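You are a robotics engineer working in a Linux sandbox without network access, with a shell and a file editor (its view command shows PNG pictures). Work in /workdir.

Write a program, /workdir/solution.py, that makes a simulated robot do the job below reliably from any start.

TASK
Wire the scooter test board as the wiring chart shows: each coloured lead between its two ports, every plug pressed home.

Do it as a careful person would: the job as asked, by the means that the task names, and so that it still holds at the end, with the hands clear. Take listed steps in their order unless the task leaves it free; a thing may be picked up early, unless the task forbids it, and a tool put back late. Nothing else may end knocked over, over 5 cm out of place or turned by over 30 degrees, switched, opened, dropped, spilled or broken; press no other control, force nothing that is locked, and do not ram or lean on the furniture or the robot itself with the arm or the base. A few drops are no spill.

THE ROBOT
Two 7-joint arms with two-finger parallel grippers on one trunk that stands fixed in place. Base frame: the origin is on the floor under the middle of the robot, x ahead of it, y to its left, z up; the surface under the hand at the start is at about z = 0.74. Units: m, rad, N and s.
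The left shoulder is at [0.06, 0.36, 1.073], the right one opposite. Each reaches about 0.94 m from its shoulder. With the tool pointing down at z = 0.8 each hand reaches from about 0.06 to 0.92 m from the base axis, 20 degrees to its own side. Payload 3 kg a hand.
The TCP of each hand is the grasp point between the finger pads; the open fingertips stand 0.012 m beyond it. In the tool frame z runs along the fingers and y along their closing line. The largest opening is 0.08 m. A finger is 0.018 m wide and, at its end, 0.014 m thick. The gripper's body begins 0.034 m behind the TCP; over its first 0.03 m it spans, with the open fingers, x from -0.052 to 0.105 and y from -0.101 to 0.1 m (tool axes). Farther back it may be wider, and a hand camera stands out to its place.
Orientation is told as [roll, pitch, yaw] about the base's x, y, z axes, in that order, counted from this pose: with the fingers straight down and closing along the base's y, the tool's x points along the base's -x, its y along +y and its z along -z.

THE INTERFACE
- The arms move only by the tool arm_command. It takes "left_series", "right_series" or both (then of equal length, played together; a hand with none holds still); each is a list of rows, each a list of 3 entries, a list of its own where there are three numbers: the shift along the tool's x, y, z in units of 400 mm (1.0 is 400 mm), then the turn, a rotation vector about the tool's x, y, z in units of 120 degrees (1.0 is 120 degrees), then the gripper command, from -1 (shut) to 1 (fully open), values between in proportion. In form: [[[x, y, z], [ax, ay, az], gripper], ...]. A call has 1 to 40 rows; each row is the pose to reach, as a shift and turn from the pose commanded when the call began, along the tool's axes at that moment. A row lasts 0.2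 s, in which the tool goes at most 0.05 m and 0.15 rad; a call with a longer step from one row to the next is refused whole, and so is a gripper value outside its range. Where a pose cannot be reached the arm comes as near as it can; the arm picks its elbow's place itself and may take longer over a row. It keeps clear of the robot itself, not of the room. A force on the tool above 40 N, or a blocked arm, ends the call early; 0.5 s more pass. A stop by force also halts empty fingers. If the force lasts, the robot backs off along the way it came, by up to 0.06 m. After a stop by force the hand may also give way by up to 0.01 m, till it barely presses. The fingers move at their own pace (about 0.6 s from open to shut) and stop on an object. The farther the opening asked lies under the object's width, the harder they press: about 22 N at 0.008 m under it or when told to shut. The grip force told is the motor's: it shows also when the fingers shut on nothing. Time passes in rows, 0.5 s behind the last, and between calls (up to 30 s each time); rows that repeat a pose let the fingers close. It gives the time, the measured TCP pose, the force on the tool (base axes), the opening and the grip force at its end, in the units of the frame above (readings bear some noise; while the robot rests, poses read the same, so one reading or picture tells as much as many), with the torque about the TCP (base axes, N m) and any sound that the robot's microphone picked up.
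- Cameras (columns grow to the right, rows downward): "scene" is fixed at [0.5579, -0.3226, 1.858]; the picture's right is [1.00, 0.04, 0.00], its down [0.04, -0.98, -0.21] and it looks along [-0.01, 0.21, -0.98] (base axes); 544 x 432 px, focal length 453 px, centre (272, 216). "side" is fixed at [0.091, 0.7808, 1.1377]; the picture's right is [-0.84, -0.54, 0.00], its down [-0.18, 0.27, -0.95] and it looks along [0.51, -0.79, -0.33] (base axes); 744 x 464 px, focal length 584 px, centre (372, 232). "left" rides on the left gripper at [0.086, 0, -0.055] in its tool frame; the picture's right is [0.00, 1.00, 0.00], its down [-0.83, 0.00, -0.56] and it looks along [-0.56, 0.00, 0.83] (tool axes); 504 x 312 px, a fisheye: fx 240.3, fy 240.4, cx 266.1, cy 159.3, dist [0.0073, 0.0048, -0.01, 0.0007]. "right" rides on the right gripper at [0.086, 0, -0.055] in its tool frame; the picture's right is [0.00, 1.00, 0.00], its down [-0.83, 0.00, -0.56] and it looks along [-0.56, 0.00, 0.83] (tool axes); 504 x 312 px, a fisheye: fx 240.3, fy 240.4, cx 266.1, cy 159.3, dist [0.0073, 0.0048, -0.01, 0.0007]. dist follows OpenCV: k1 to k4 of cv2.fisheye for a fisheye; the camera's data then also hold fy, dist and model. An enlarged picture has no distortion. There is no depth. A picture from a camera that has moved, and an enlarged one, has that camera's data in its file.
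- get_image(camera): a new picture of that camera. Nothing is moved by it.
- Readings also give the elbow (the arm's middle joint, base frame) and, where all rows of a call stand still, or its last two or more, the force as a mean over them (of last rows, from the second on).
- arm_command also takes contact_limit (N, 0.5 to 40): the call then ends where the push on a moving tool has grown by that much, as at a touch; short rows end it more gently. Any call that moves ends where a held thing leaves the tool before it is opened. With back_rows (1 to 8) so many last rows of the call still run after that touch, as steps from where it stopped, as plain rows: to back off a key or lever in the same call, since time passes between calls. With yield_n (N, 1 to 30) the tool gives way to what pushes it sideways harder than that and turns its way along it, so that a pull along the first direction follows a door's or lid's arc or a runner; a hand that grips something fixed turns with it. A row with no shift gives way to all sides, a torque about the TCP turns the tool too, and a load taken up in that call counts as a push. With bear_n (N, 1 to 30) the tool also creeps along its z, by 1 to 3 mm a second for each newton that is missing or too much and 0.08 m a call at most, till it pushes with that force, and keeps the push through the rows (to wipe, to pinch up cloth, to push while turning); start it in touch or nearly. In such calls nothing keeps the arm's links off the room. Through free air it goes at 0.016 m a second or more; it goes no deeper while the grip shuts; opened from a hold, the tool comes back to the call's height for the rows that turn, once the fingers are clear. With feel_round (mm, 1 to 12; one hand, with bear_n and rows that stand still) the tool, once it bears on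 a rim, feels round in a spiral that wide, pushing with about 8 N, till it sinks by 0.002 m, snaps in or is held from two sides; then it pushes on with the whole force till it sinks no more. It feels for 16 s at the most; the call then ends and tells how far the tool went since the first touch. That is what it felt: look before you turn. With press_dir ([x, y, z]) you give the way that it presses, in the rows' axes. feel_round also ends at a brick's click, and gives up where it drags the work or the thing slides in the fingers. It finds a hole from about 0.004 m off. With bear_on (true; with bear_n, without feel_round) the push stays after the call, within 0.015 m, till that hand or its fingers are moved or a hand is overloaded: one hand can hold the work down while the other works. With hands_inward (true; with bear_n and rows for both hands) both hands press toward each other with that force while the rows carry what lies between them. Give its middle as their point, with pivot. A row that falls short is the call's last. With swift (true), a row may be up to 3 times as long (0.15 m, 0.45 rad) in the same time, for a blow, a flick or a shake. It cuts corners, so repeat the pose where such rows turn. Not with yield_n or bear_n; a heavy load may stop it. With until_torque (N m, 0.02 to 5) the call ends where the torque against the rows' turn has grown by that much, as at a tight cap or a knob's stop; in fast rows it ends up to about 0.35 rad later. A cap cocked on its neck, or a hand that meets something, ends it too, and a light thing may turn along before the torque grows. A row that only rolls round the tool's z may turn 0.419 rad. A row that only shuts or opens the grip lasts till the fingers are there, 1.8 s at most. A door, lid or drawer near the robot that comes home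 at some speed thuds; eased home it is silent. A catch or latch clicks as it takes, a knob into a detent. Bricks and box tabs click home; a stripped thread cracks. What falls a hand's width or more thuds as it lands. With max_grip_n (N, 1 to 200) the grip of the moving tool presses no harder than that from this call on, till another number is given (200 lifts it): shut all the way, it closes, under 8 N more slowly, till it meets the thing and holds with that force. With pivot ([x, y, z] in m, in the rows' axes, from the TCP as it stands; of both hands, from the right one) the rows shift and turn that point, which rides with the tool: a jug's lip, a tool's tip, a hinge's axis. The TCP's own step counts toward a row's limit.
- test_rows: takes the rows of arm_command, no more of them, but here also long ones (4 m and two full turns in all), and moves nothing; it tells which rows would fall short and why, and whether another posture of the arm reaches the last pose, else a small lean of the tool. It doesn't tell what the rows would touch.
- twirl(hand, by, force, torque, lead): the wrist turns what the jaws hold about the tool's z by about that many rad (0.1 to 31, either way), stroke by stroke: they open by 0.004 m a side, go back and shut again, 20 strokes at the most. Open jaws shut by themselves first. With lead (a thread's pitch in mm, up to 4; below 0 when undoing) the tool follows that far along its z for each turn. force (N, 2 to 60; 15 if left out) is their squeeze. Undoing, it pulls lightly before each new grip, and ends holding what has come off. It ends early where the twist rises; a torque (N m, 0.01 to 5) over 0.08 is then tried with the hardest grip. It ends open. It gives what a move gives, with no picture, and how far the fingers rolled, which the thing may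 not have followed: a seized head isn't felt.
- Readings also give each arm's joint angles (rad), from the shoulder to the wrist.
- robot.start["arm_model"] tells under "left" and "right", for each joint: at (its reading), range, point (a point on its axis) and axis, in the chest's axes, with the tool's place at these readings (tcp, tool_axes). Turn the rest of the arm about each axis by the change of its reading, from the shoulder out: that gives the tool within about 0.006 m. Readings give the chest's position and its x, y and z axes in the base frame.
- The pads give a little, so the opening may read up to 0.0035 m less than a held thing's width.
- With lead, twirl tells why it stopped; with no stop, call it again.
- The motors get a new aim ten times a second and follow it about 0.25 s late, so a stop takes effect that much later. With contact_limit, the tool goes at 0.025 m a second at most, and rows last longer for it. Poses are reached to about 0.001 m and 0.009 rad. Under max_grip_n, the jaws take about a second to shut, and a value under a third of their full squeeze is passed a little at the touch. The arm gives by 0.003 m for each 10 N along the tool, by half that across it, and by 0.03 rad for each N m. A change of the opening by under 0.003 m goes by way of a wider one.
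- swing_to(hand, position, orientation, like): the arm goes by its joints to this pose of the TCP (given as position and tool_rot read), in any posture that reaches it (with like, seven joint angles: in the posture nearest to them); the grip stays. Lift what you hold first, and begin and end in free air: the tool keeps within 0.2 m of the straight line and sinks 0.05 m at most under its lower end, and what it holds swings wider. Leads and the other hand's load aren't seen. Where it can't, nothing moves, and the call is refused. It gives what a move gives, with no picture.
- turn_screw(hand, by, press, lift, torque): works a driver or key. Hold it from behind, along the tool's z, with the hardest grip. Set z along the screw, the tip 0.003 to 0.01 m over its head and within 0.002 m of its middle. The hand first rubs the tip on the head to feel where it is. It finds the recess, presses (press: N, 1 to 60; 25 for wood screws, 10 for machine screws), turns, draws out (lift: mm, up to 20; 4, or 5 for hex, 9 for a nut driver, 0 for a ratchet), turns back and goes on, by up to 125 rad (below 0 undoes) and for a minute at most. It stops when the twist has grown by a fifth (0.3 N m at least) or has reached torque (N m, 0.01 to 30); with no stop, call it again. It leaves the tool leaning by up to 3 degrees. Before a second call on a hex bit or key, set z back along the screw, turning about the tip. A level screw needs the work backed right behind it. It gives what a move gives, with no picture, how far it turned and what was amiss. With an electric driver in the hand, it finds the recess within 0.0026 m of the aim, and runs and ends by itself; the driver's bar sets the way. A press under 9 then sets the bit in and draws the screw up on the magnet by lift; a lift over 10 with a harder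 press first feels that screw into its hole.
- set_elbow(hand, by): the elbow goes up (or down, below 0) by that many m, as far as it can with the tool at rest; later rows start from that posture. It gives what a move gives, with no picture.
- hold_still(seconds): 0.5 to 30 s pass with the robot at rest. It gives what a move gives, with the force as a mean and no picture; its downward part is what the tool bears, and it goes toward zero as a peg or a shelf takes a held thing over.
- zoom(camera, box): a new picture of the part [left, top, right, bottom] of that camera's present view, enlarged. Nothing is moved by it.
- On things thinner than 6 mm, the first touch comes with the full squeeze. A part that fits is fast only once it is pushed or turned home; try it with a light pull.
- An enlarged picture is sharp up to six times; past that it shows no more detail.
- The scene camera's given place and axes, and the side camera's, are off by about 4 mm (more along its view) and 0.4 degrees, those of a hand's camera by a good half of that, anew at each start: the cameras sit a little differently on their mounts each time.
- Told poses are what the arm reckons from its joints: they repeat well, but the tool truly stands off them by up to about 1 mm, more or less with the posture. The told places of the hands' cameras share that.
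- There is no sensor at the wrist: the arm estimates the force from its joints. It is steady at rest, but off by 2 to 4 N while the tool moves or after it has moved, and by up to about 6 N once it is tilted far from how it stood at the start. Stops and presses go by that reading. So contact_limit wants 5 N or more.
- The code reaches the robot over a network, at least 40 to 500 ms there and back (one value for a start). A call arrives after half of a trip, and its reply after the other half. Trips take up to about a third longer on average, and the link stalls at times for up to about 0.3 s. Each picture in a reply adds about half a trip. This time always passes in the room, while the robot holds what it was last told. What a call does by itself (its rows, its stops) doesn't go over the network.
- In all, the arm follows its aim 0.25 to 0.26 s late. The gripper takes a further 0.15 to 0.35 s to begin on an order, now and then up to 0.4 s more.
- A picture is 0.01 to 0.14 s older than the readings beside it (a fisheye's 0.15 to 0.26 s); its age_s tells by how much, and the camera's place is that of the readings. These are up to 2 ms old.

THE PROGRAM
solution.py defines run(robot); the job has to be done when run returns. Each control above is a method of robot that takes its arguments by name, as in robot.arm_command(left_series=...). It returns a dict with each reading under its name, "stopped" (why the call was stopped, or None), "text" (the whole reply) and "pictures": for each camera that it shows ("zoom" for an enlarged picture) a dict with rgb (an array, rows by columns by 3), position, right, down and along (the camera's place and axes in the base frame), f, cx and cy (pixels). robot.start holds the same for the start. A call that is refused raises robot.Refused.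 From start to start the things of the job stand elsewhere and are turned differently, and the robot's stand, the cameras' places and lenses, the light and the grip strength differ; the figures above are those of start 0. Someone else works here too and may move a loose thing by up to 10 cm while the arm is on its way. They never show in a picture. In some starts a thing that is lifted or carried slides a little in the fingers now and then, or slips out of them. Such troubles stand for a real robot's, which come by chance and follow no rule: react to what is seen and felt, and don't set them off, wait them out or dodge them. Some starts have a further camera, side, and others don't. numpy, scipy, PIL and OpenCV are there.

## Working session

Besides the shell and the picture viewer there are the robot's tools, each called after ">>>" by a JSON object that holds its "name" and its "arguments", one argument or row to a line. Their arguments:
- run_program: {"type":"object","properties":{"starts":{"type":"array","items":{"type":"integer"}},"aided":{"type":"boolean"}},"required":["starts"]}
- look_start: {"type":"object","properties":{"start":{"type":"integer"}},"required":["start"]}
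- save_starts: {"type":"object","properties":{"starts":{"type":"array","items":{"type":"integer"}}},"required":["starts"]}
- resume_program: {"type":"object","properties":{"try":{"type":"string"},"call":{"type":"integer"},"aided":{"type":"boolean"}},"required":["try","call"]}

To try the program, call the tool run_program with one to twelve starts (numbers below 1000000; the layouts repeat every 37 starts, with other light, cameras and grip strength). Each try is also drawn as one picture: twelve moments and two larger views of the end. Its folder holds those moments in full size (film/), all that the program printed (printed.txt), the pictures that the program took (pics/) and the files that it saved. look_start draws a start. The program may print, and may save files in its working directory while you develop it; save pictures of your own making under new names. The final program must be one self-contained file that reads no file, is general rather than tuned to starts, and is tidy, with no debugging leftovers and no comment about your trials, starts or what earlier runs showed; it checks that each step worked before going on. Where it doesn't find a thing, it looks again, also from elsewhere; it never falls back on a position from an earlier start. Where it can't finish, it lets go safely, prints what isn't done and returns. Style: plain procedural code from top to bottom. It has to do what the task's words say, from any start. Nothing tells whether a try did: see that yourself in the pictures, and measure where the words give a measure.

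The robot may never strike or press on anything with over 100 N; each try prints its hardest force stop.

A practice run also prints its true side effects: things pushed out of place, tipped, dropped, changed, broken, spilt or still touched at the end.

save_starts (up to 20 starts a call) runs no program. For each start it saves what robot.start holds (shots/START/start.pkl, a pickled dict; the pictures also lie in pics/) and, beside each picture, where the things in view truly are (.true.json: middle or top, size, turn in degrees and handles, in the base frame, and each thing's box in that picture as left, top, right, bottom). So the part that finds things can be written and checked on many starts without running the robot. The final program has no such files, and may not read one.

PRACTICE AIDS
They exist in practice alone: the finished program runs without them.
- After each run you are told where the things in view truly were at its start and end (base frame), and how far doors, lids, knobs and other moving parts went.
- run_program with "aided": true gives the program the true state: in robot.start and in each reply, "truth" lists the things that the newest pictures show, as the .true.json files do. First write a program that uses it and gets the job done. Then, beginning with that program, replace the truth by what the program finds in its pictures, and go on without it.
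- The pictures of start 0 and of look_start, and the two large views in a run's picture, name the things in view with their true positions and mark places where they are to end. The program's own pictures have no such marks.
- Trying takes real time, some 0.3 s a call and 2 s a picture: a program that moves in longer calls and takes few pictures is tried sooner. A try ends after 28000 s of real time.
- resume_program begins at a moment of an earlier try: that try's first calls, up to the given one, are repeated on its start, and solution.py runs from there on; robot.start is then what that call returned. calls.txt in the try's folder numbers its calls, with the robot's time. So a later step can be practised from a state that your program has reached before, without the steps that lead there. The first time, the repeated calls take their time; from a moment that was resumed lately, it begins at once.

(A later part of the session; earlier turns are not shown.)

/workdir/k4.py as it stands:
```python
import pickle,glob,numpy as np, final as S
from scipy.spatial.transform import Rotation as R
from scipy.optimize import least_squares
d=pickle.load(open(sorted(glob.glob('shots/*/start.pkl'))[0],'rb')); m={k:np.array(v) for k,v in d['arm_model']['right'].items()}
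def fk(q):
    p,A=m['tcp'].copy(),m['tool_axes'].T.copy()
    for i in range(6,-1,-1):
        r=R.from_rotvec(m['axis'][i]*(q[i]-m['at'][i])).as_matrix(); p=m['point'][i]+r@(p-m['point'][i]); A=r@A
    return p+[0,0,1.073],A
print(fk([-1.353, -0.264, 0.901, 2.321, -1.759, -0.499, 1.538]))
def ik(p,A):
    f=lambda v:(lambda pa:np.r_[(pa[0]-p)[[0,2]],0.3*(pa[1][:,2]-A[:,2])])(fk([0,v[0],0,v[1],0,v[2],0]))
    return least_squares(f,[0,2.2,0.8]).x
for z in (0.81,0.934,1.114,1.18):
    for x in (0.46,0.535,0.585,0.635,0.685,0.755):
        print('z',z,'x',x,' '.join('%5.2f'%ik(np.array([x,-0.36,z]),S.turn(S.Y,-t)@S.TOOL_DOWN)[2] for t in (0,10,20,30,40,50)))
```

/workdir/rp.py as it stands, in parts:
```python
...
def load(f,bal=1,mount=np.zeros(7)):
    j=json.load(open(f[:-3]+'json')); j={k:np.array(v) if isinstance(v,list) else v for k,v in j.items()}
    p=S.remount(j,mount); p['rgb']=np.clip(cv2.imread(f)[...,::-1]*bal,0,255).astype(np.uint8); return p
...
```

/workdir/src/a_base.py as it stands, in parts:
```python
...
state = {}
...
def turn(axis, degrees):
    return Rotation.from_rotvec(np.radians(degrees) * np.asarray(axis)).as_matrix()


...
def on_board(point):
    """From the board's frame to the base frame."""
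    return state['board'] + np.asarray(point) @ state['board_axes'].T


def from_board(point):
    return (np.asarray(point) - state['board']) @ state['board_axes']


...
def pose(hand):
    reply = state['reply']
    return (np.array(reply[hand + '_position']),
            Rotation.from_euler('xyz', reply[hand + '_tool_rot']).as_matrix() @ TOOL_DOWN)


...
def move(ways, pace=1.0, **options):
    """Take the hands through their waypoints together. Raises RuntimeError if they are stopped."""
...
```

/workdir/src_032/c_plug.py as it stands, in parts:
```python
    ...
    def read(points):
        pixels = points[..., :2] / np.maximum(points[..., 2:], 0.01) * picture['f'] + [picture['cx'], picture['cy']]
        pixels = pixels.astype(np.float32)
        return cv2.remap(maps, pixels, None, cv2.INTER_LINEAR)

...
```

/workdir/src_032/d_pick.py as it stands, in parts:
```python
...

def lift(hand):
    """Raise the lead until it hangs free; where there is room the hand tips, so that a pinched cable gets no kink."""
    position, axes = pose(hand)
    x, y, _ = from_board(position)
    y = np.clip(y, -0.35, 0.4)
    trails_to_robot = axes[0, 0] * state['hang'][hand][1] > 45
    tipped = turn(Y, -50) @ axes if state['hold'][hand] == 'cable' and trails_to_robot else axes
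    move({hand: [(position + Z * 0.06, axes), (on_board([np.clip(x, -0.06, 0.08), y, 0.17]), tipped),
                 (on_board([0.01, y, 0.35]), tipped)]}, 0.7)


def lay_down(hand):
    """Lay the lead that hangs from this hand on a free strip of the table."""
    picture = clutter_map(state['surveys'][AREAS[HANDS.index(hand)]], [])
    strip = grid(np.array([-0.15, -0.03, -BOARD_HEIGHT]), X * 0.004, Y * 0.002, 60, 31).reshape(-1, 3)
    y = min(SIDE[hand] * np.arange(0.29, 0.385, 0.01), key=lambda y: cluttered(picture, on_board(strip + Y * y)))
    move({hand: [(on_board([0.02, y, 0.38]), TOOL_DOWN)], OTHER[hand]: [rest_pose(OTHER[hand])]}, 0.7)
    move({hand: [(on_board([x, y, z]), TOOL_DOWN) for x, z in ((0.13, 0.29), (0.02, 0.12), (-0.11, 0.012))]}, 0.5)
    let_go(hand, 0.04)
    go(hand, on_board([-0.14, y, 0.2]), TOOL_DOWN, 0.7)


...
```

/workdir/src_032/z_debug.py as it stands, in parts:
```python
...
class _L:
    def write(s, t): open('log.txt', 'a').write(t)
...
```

```bash
cd /workdir; cat runs/035_start7412/log.txt | cut -c1-400; cat runs/034_start7412/log.txt | cut -c1-330 | head -30; python3 -c "
import pickle,numpy as np
d=pickle.load(open('shots/0/start.pkl','rb'))
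print(np.array(d['arm_model']['right']['range']))"
```

```text
[0 838s 10r] start [0.5837, -0.4181, 1.1138] [-0.119, -0.866, 0.155] [-1.353, -0.264, 0.901, 2.321, -1.759, -0.499, 1.538] 0.0022 None
[0 838s 10r] spot refused it found no way there; nothing moved
[0 838s 11r] here refused it found no way there; nothing moved
[0 838s 11r] rest refused it found no way there; nothing moved
[0 838s 12r] any refused it found no way there; nothing moved
[0 838s 14r] real time 13.820667266845703
[0 838s 13r] time: 837.6
left_position: [0.434, 0.2607, 1.0838]
left_tool_rot: [-0.003, 0.0, 0.002]
left_force: [2.8, 1.3, 1.2]
left_ft_torque: [-0.21, 0.2, 0.06]
left_width: 0.0297
left_grip_force: 0.1
left_joint angles: [0.049, -0.517, 0.19, 2.541, 0.108, 1.112, 0.169]
left_elbow: [-0.026, 0.3488, 1.3879]
right_position: [0.5837, -0.4181, 1.1138]
right_tool_rot: [-0.119, -0.866, 0.155]
right_force: [0.8, -1.2, 0.7]
right_ft_torque: [0.13, 0.16, 0.0]
right_width: 0.0022
right_grip_force: 40.5
right_joint angles: [-1.353, -0.264, 0.901, 2.321, -1.759, -0.499, 1.538]
right_elbow: [0.116, -0.3142, 1.3908]
right joints allow a turn about the tool's z of: [0.524, -6.109]
chest position: [0.0, -0.0001, 1.0728]
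chest axes: [[1.0, 0.0, 0.0], [0.0, 1.0, 0.0], [0.0, 0.0, 1.0]]
[0 838s 13r] {'right': (0.26, np.float64(-90.0))} [ 0.5837 -0.4181  1.1138 -0.0006 -0.872   0.0999]
[0 838s 13r] step blue {'left': None, 'right': 'cable'} [3, 5]
[1 839s 16r]     None ['right hand out of reach, approached as far as the arm can: row 4 (row 4: joint 6, 7 at its end (1 is at the shoulder); short by 0.022 m and 0.087 rad)'] ('left', [0.4376, 0.2192, 1.0917], [2.5, 1.0, -0.7], 0.0498, [0.148, -0.539, 0.159, 2.574, 0.22, 0.99, 0.005]) ('right', [0.5786, -0.3765, 1.1403], [-0.8
[1 839s 16r] cmd [('right_series', 19), ('left_series', 19)] ('left', [0.4376, 0.2192, 1.0917], [-0.115, -0.11, -0.167], [0.148, -0.539, 0.159, 2.574, 0.22, 0.99, 0.005]) ('right', [0.5786, -0.3765, 1.1403], [-0.126, -0.77, 0.342], [-1.018, -0.141, 0.724, 2.072, -2.368, -0.569, 2.053]) None
[1 839s 16r] MISHAP blue the right hand does not reach its aim
[3 840s 19r] cmd [('left_series', 2)] ('left', [0.4377, 0.2193, 1.0916], [-0.117, -0.11, -0.167], [0.148, -0.539, 0.159, 2.574, 0.22, 0.988, 0.005]) ('right', [0.5786, -0.3764, 1.1402], [-0.126, -0.77, 0.342], [-1.018, -0.141, 0.724, 2.072, -2.37, -0.569, 2.053]) None
[4 842s 22r] cmd [('left_series', 5)] ('left', [0.4299, 0.23, 1.1701], [-0.117, -0.11, -0.167], [0.136, -0.614, 0.126, 2.429, 0.192, 1.21, 0.012]) ('right', [0.5786, -0.3763, 1.1402], [-0.126, -0.77, 0.342], [-1.018, -0.141, 0.724, 2.072, -2.37, -0.569, 2.053]) None
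[5 843s 25r] cmd [('left_series', 4)] ('left', [0.4351, 0.2604, 1.0843], [-0.003, -0.004, -0.007], [0.058, -0.515, 0.185, 2.541, 0.105, 1.105, 0.166]) ('right', [0.5786, -0.3764, 1.1402], [-0.126, -0.77, 0.342], [-1.018, -0.141, 0.724, 2.072, -2.37, -0.569, 2.054]) None
[5 843s 25r] step blue {'left': None, 'right': 'cable'} [3, 5]
[6 845s 27r]     None ['right hand out of reach, approached as far as the arm can: row 2 (row 2: joint 6, 7 at its end (1 is at the shoulder); short by 0.02 m and 0.035 rad)'] ('left', [0.4368, 0.2416, 1.0872], [3.5, 0.8, -0.4], 0.0498, [0.099, -0.527, 0.171, 2.557, 0.154, 1.051, 0.096]) ('right', [0.5774, -0.3688, 1.1441], [0.7
[[-2.86234  2.86234]
 [-1.72788  1.72788]
 [-2.86234  2.86234]
 [ 0.10472  3.03687]
 [-2.86234  2.86234]
 [-0.57596  3.12414]
 [-3.64774  2.07694]]
```

```bash
cd /workdir; cat > j6.py <<'E'
import pickle,glob,numpy as np
np.set_printoptions(precision=2,suppress=True,linewidth=200)
for f in sorted(glob.glob('runs/02[0-9]*/data.pkl')+glob.glob('runs/01[5-9]*/data.pkl')):
    try: D=pickle.load(open(f,'rb'))
    except Exception as e: continue
    out=[]
    for i,c in enumerate(D['calls']):
        for h in ('left','right'):
            q=c[h+'_joint angles']
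            out.append((q[5],i,h,np.array(q),np.array(c[h+'_position']),np.array(c[h+'_tool_rot'])))
    if not out: continue
    m=min(out,key=lambda o:o[0]); m2=max(out,key=lambda o:abs(o[3][4]))
    print(f.split('/')[1],len(D['calls']),m[1:3],m[3],m[4],m[5],'| j5',m2[1:3],m2[3])
E
python3 j6.py; cat >> k4.py <<'E'
for x in (0.32,0.36,0.40,0.44,0.48):
    print('table x',x,' '.join('%5.2f'%ik(np.array([x,-0.36,0.75]),S.turn(S.Y,-t)@S.TOOL_DOWN)[2] for t in (0,3,10)))
E
python3 k4.py | tail -5
```

```text
015_start44 491 (446, 'left') [ 0.3   0.38 -0.23  2.92 -0.24 -0.32  0.29] [0.39 0.32 0.76] [ 0.   -0.16 -0.04] | j5 (460, 'left') [ 1.18  0.37 -0.72  2.24  2.23  1.65 -2.54]
015_start46 460 (377, 'right') [-0.2   0.47  0.16  2.54  0.43  0.01 -0.98] [ 0.52 -0.4   0.76] [-0.01 -0.16  0.49] | j5 (304, 'left') [ 0.81  0.68 -0.37  1.83  2.43  1.81 -2.45]
015_start48 582 (244, 'left') [ 0.62  0.58 -0.81  2.69 -1.11 -0.39  1.43] [0.43 0.38 0.75] [-0.01 -0.2   0.38] | j5 (341, 'left') [ 2.66 -0.68 -1.94  2.39  2.76  1.4  -3.43]
015_start50 436 (259, 'left') [ 0.29  0.52 -0.19  2.51 -0.21 -0.1   0.55] [0.54 0.3  0.75] [-0.01 -0.23  0.2 ] | j5 (322, 'left') [ 1.    0.7  -0.57  1.87  2.52  1.84 -2.38]
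015_start51 438 (68, 'left') [ 0.15  0.56 -0.12  2.37  0.22  0.04  0.05] [0.58 0.37 0.76] [ 0.01 -0.19  0.22] | j5 (96, 'right') [ 0.87  0.59 -0.54  2.01  2.36  1.91 -2.43]
015_start52 430 (204, 'right') [ 0.01  0.41  0.18  2.82  0.22 -0.29 -0.27] [ 0.43 -0.3   0.76] [ 0.   -0.2   0.22] | j5 (179, 'left') [ 1.28  0.38 -0.82  2.25  2.25  1.64 -2.5 ]
015_start54 464 (66, 'left') [ 0.05  0.48 -0.    2.54  0.26 -0.05 -0.18] [0.53 0.36 0.76] [ 0.   -0.17  0.03] | j5 (220, 'right') [-0.48  0.64  1.12  2.24  2.82  1.21 -3.06]
015_start60 462 (69, 'left') [-1.    0.57  0.81  2.71  1.13 -0.39 -1.44] [0.4  0.48 0.75] [ 0.   -0.18  0.01] | j5 (213, 'right') [ 1.02  0.47 -0.52  2.18  2.42  1.83 -2.48]
015_start61 461 (410, 'left') [ 0.09  0.39 -0.    2.82  0.07 -0.24  0.03] [0.43 0.34 0.76] [ 0.   -0.17  0.  ] | j5 (333, 'left') [ 1.01  0.55 -0.6   2.13  2.4   1.92 -2.48]
015_start64 411 (196, 'right') [-0.74  0.53  0.76  2.83  0.95 -0.44 -0.96] [ 0.39 -0.4   0.75] [ 0.   -0.17 -0.05] | j5 (300, 'left') [ 0.07  0.44  0.62  2.22  2.54  1.42 -2.96]
015_start74 432 (127, 'right') [-0.37  0.4   0.17  2.75  0.28 -0.15 -0.48] [ 0.44 -0.46  0.76] [-0.   -0.15 -0.02] | j5 (319, 'left') [ 1.14  0.59 -0.68  2.11  2.52  1.93 -2.42]
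015_start93 471 (430, 'left') [ 0.24  0.49 -0.07  2.5   0.02 -0.02  0.2 ] [0.54 0.29 0.75] [-0.   -0.17  0.04] | j5 (97, 'right') [ 0.89  0.6  -0.58  1.98  2.29  1.87 -2.52]
020_start46 85 (28, 'left') [ 0.39  0.58 -0.05  2.26 -0.06  0.18  0.38] [0.58 0.18 0.75] [ 0.   -0.13 -0.03] | j5 (53, 'right') [ 0.57  0.52 -0.3   2.07  2.2   1.93 -2.5 ]
020_start60 90 (27, 'left') [-0.39  0.4   0.47  2.81  0.93 -0.22 -0.93] [0.4  0.4  0.76] [ 0.   -0.11 -0.04] | j5 (57, 'right') [ 1.09  0.48 -0.57  2.22  2.46  1.9  -2.54]
021_start41 800 (30, 'left') [ 0.    0.56  0.01  2.35  0.12  0.07 -0.18] [0.59 0.36 0.76] [ 0.   -0.17 -0.07] | j5 (310, 'left') [ 0.88  0.65 -0.52  1.94  2.43  1.92 -2.42]
021_start43 430 (68, 'left') [ 0.39  0.42 -0.16  2.73 -0.1  -0.17  0.38] [0.45 0.27 0.75] [ 0.   -0.17  0.03] | j5 (312, 'left') [ 1.15  0.65 -0.66  2.05  2.59  1.93 -2.42]
021_start45 462 (258, 'right') [ 0.01  0.5   0.    2.5   0.07 -0.04 -0.07] [ 0.54 -0.36  0.76] [ 0.   -0.18  0.01] | j5 (283, 'left') [ 0.55  0.64 -0.07  1.83  2.28  1.73 -2.54]
021_start47 474 (119, 'left') [-0.16  0.39  0.3   2.94  0.39 -0.36 -0.28] [0.38 0.34 0.76] [ 0.01 -0.17 -0.02] | j5 (353, 'left') [ 2.59 -0.72 -1.91  2.43  2.74  1.47 -3.36]
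021_start48 475 (428, 'left') [ 0.7   0.52 -0.73  2.79 -0.96 -0.4   1.04] [0.41 0.32 0.76] [-0.   -0.18  0.02] | j5 (400, 'left') [ 0.86  0.33 -0.38  2.3   2.28  1.74 -2.56]
021_start55 465 (134, 'right') [ 0.21  0.45 -0.12  2.64 -0.22 -0.11  0.35] [ 0.49 -0.31  0.75] [-0.01 -0.17 -0.03] | j5 (204, 'right') [ 0.75  0.59 -0.33  1.93  2.33  1.78 -2.48]
021_start58 464 (134, 'right') [-0.09  0.42  0.18  2.73  0.2  -0.19 -0.4 ] [ 0.47 -0.33  0.76] [ 0.   -0.18  0.26] | j5 (204, 'right') [ 0.76  0.59 -0.34  1.93  2.34  1.78 -2.47]
021_start59 476 (429, 'left') [-0.32  0.42  0.36  2.81  0.49 -0.28 -0.56] [0.43 0.38 0.76] [ 0.   -0.18 -0.07] | j5 (141, 'right') [ 1.09  0.57 -0.67  2.16  2.48  1.98 -2.45]
021_start69 466 (374, 'right') [ 0.24  0.42 -0.2   2.72 -0.41 -0.17  0.46] [ 0.46 -0.32  0.76] [-0.01 -0.17  0.01] | j5 (201, 'right') [ 0.9   0.49 -0.46  2.15  2.35  1.87 -2.51]
021_start70 455 (363, 'right') [ 0.66  0.45 -0.51  2.75 -0.84 -0.28  0.91] [ 0.42 -0.25  0.76] [ 0.   -0.18  0.14] | j5 (189, 'right') [ 1.16  0.51 -0.65  2.21  2.49  1.92 -2.51]
021_start72 544 (243, 'left') [ 2.27 -1.09 -1.3   1.94  2.51 -0.58 -3.62] [0.5  0.04 1.14] [ 0.08 -1.09 -1.48] | j5 (247, 'left') [ 1.86 -0.7  -1.19  2.15  2.85 -0.57 -3.64]
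021_start94 468 (167, 'right') [-0.1   0.4   0.06  2.75  0.05 -0.17 -0.13] [ 0.46 -0.38  0.76] [ 0.   -0.16  0.03] | j5 (289, 'left') [ 1.12  0.61 -0.68  2.1   2.52  1.96 -2.44]
022_start38 922 (387, 'left') [ 2.26 -0.63 -1.47  1.91  2.86 -0.57 -3.64] [0.49 0.05 1.12] [ 0.01 -0.84 -1.24] | j5 (777, 'left') [-0.74 -1.5   1.52  2.47  2.87  0.7  -1.24]
022_start39 1224 (354, 'left') [-0.45  0.38  0.3   2.96  0.23 -0.35 -0.41] [0.37 0.41 0.76] [-0.   -0.16 -0.01] | j5 (169, 'right') [ 1.16  0.14 -0.56  2.49  2.78  1.42 -2.28]
022_start40 672 (435, 'right') [-0.01  0.47  0.01  2.55  0.11 -0.04 -0.08] [ 0.52 -0.37  0.76] [ 0.   -0.16 -0.04] | j5 (477, 'left') [ 0.79  0.46 -0.15  2.1   2.86  1.54 -2.48]
022_start42 595 (487, 'left') [ 0.08  0.42  0.05  2.69  0.23 -0.13 -0.18] [0.48 0.33 0.76] [ 0.   -0.16 -0.08] | j5 (287, 'right') [ 0.39  0.4   0.14  2.19  2.73  1.54 -2.44]
022_start49 1171 (71, 'left') [ 0.16  0.41 -0.01  2.76  0.12 -0.19  0.04] [0.45 0.32 0.75] [ 0.   -0.16  0.  ] | j5 (174, 'right') [-0.38  0.38  1.    2.43  2.82  1.46 -3.15]
022_start53 1168 (345, 'left') [ 0.06  0.55 -0.07  2.39  0.09  0.01  0.1 ] [0.58 0.38 0.76] [-0.   -0.2   0.18] | j5 (312, 'right') [ 0.23  0.37  0.22  2.24  2.56  1.55 -2.54]
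022_start62 687 (623, 'left') [-0.28  0.46  0.17  2.42  0.23 -0.16 -0.33] [0.61 0.44 0.82] [ 0.   -0.42  0.04] | j5 (338, 'left') [ 2.37 -0.55 -1.89  2.49  2.77  1.3  -2.91]
022_start63 702 (230, 'left') [-0.02  0.5   0.03  2.44 -0.14  0.06  0.09] [0.55 0.34 0.76] [-0.   -0.13 -0.05] | j5 (669, 'left') [-0.4   0.53  1.    2.29  2.81  1.34 -3.03]
022_start65 1172 (380, 'right') [ 0.13  0.41 -0.1   2.77 -0.17 -0.2   0.18] [ 0.45 -0.33  0.76] [-0.   -0.17  0.04] | j5 (473, 'right') [ 0.8   0.2  -0.21  2.47  2.86  1.56 -2.33]
022_start68 1668 (483, 'left') [ 2.38 -0.62 -1.6   1.79  2.83 -0.57 -3.58] [0.54 0.04 1.12] [ 0.01 -0.84 -1.16] | j5 (474, 'left') [ 1.3   0.07 -0.69  2.29  2.87  0.71 -2.58]
022_start78 1135 (30, 'left') [ 0.    0.56  0.01  2.36  0.16  0.03 -0.21] [0.59 0.36 0.76] [ 0.   -0.2  -0.07] | j5 (492, 'right') [ 0.35  0.38  0.25  2.21  2.86  1.49 -3.01]
022_start96 923 (598, 'left') [ 2.05 -0.68 -1.35  2.01  2.84 -0.57 -3.65] [0.49 0.09 1.12] [ 0.01 -0.84 -1.22] | j5 (637, 'left') [ 2.53 -0.58 -2.08  1.64  2.88 -0.57 -3.02]
023_start111 453 (79, 'left') [ 0.13  0.41 -0.02  2.71  0.03 -0.11  0.05] [0.47 0.32 0.76] [-0.   -0.14 -0.03] | j5 (421, 'left') [ 0.83  0.4  -0.34  2.09  2.17  1.52 -2.52]
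023_start112 474 (280, 'left') [-0.23  0.42  0.23  2.72  0.47 -0.16 -0.56] [0.46 0.39 0.75] [-0.01 -0.16 -0.07] | j5 (354, 'left') [ 1.12  0.61 -0.67  2.1   2.54  1.96 -2.43]
023_start113 456 (214, 'right') [ 0.01  0.37  0.14  2.92  0.21 -0.3  -0.13] [ 0.39 -0.33  0.76] [ 0.   -0.15  0.06] | j5 (333, 'left') [ 1.02  0.48 -0.56  2.23  2.4   1.96 -2.55]
023_start114 441 (394, 'left') [ 0.38  0.44 -0.09  2.62 -0.03 -0.06  0.29] [0.48 0.24 0.76] [-0.   -0.15 -0.05] | j5 (323, 'left') [ 0.98  0.71 -0.56  1.87  2.53  1.87 -2.39]
023_start115 505 (31, 'left') [-0.02  0.56  0.03  2.36  0.14  0.04 -0.21] [0.59 0.36 0.76] [-0.01 -0.19 -0.07] | j5 (388, 'right') [ 2.53 -0.73 -1.87  2.28  2.79  1.2  -3.18]
023_start116 454 (71, 'left') [ 0.03  0.44 -0.01  2.64  0.05 -0.1  -0.01] [0.5  0.36 0.76] [ 0.   -0.16  0.02] | j5 (193, 'right') [ 0.81  0.59 -0.47  2.01  2.34  1.92 -2.46]
023_start117 444 (252, 'left') [ 0.22  0.39 -0.14  2.79 -0.12 -0.19  0.37] [0.44 0.33 0.76] [-0.01 -0.15  0.17] | j5 (322, 'left') [ 0.96  0.59 -0.47  2.01  2.44  1.85 -2.51]
023_start118 497 (73, 'left') [-0.09  0.41  0.11  2.79  0.22 -0.24 -0.18] [0.45 0.37 0.76] [ 0.   -0.18  0.03] | j5 (297, 'left') [ 1.73 -0.26 -1.1   2.56  2.87  0.85 -3.11]
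023_start119 466 (257, 'right') [-0.01  0.5   0.01  2.5   0.03 -0.04 -0.03] [ 0.54 -0.36  0.76] [ 0.   -0.18 -0.  ] | j5 (343, 'left') [-0.27  0.87  1.09  2.02  2.73  1.28 -3.35]
023_start120 474 (67, 'left') [ 0.41  0.54 -0.12  2.4   0.26  0.04  0.03] [0.56 0.25 0.75] [ 0.   -0.17 -0.02] | j5 (305, 'left') [ 0.82  0.68 -0.38  1.84  2.44  1.81 -2.44]
023_start123 1016 (73, 'left') [ 0.18  0.4  -0.03  2.76  0.1  -0.18  0.05] [0.45 0.32 0.76] [ 0.01 -0.16 -0.  ] | j5 (354, 'left') [ 1.6   0.01 -0.95  2.4   2.87  0.87 -2.85]
023_start124 457 (312, 'right') [-0.02  0.47  0.01  2.58  0.06 -0.07 -0.07] [ 0.51 -0.37  0.75] [-0.   -0.17 -0.  ] | j5 (339, 'left') [ 0.95  0.71 -0.54  1.87  2.49  1.88 -2.42]
026_start121 479 (76, 'left') [-0.83  0.54  0.81  2.83  1.01 -0.44 -1.09] [0.38 0.42 0.76] [ 0.   -0.15  0.03] | j5 (361, 'left') [ 2.48 -0.69 -1.78  2.45  2.83  1.27 -3.31]
026_start122 461 (128, 'right') [-0.45  0.38  0.29  2.92  0.3  -0.33 -0.37] [ 0.38 -0.43  0.76] [-0.   -0.16 -0.12] | j5 (389, 'left') [ 0.78  0.39 -0.31  2.25  2.29  1.83 -2.6 ]
026_start125 467 (69, 'left') [ 0.12  0.56 -0.1   2.37  0.15  0.02  0.1 ] [0.58 0.37 0.76] [ 0.   -0.2   0.22] | j5 (96, 'right') [ 0.83  0.58 -0.5   2.01  2.32  1.89 -2.44]
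026_start126 536 (490, 'left') [ 0.53  0.45 -0.6   2.73 -1.31 -0.25  1.43] [0.39 0.31 0.75] [-0.   -0.1   0.13] | j5 (311, 'left') [ 0.99  0.49 -0.53  2.21  2.4   1.97 -2.56]
026_start128 451 (266, 'left') [-0.11  0.48 -0.    2.54 -0.09 -0.04  0.06] [0.53 0.41 0.76] [ 0.   -0.17  0.09] | j5 (97, 'right') [ 0.85  0.58 -0.52  2.02  2.35  1.9  -2.41]
026_start130 492 (366, 'left') [ 1.32 -0.38 -0.66  2.56  0.68  0.07 -1.03] [0.51 0.06 1.12] [ 0.01 -0.87 -0.96] | j5 (95, 'right') [ 0.83  0.61 -0.51  1.99  2.35  1.94 -2.44]
026_start131 462 (325, 'right') [-0.51  0.41  0.25  2.74  0.25 -0.15 -0.61] [ 0.44 -0.47  0.76] [ 0.   -0.17  0.07] | j5 (283, 'left') [ 1.1   0.63 -0.66  2.09  2.54  2.   -2.46]
026_start134 481 (179, 'left') [-0.36  0.39  0.33  2.9   0.37 -0.32 -0.44] [0.4  0.39 0.76] [ 0.   -0.17 -0.01] | j5 (208, 'right') [ 1.07  0.49 -0.57  2.19  2.43  1.89 -2.56]
026_start135 469 (421, 'left') [ 0.03  0.39  0.09  2.82  0.23 -0.23 -0.13] [0.43 0.34 0.76] [ 0.   -0.16 -0.02] | j5 (332, 'left') [ 0.97  0.56 -0.56  2.13  2.42  1.97 -2.5 ]
026_start138 437 (394, 'left') [ 0.69  0.43 -0.43  2.75 -0.65 -0.21  0.96] [0.42 0.23 0.76] [-0.   -0.17  0.02] | j5 (319, 'left') [ 1.25  0.57 -0.72  2.15  2.55  1.88 -2.46]
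026_start156 464 (210, 'left') [ 0.21  0.43 -0.05  2.65  0.24 -0.1   0.05] [0.49 0.32 0.76] [ 0.   -0.15  0.12] | j5 (284, 'left') [ 0.56  0.63 -0.07  1.83  2.27  1.7  -2.54]
026_start160 460 (414, 'left') [ 0.31  0.4  -0.09  2.76 -0.01 -0.18  0.26] [0.45 0.28 0.76] [-0.01 -0.16  0.02] | j5 (339, 'left') [ 1.33  0.54 -0.79  2.39  2.82  1.88 -2.59]
table x 0.32 -0.22 -0.32 -0.57
table x 0.36 -0.12 -0.21 -0.45
table x 0.4 -0.03 -0.12 -0.34
table x 0.44  0.04 -0.04 -0.25
table x 0.48  0.12  0.04 -0.17
```

```bash
cd /workdir; cp src_032/a_base.py src_032/e_flow.py src/; python3 - <<'E'
p='src/d_pick.py'; s=open(p).read()
old=s[s.index("def lift(hand):"):s.index("def lay_down(hand):")]
new='''def lift(hand):
    """Raise the lead until it hangs free; as far as the wrist can the hand tips, so that a pinched cable gets no kink."""
    position, axes = pose(hand)
    x, y, _ = from_board(position)
    y = np.clip(y, -0.35, 0.4)
    tips = state['hold'][hand] == 'cable' and axes[0, 0] * state['hang'][hand][1] > 45
    move({hand: [(position + Z * 0.06, axes),
                 (on_board([np.clip(x, -0.06, 0.08), y, 0.17]), turn(Y, -18 * tips) @ axes),
                 (on_board([0.01, y, 0.35 + 0.04 * tips]), turn(Y, -42 * tips) @ axes)]}, 0.7)


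'''
open(p,'w').write(s.replace(old,new))
E
cat runs/032_start7423/printed.txt; head -5 runs/032_start7423/calls.txt; ls runs/032_start7423; python3 seq.py 032_start7423; grep -n -i -E "stop|force" runs/032_start7423/calls.txt | head
```

```text
next_step: the left hand closed to 0.0000 m, which is not a cross hold
next_step: the fingers met something on the way down
next_step: the right hand closed to 0.0000 m, which is not a cable hold
All leads are wired.
1 2.8 s arm_command
2 5.4 s arm_command
3 5.9 s zoom
4 8.8 s arm_command
5 9.3 s zoom
calls.txt
film
film.png
pics
printed.txt
solution.py
032_start7423 
   1     2.8s ..z.z.z.z.z.....z.z.z.z.z.....z..z.z.zzz.z......EEEz.zz.....zhz.zz.....zzz........z.zz.....zzz......
 101   177.5s .S.zzzzz.zzzzz.z......z.zz.....zhzhzhz.zz........zhz.Ezz....zzz......z.zz......zzz.......S.zzz.z....
 201   357.1s ....zzz.z..........S.zzz.z............zzz.z.........zzz.z......z.zz......zhzhzhz.zz......zzz......z.
 301   519.6s zz.....zzz.......S.zzz.z......z.zz......zhzhz.zz.....zzz........z.zz.....zzz.......S.zzzzz.z......zh
 401   693.9s zhz.EEzz........z.zz.....zhzhz.Ezz......zzz......z.zz.....zzz.........zzzzz.z......Ez.zz......zhzhz.
 501   856.7s zz.....zzz........z.zz.....zzz........S.zzz.z......zhz.Ezz........z.zz.....zhz.zz.....zzz......z.zz.
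 601  1029.8s ....zzz.........zzz.z......z.zz.....zhzhz.EEEzz....zzz......z.zz.....zzz.......S.zzz.z......EEEz.zz.
 701  1205.0s ....zhz.EEEzz....zzz........z.zz.....zzz........S.z.z..z.z.S.
```

```bash
cd /workdir; sed -i 's|"""Raise the lead until it hangs free; as far as the wrist can the hand tips, so that a pinched cable gets no kink."""|"""Raise the lead until it hangs free. The hand tips as far as its wrist allows, lest a pinched cable kink."""|' src/d_pick.py; ./final.sh; ./build.sh "ONLY=None;SNAP=0;CAP=20000" a_base b_board c_plug d_pick e_flow
```

```text
unused ['run']
undefined set()
1473 lines; >120: 0 max 120 
keys ['balance', 'board', 'board_axes', 'catches', 'colour', 'doubtful', 'drags', 'hang', 'hold', 'in_hand', 'lens', 'mishaps', 'misses', 'mount', 'opening', 'reply', 'robot', 'seated', 'surveys', 'tried', 'wiring']
```

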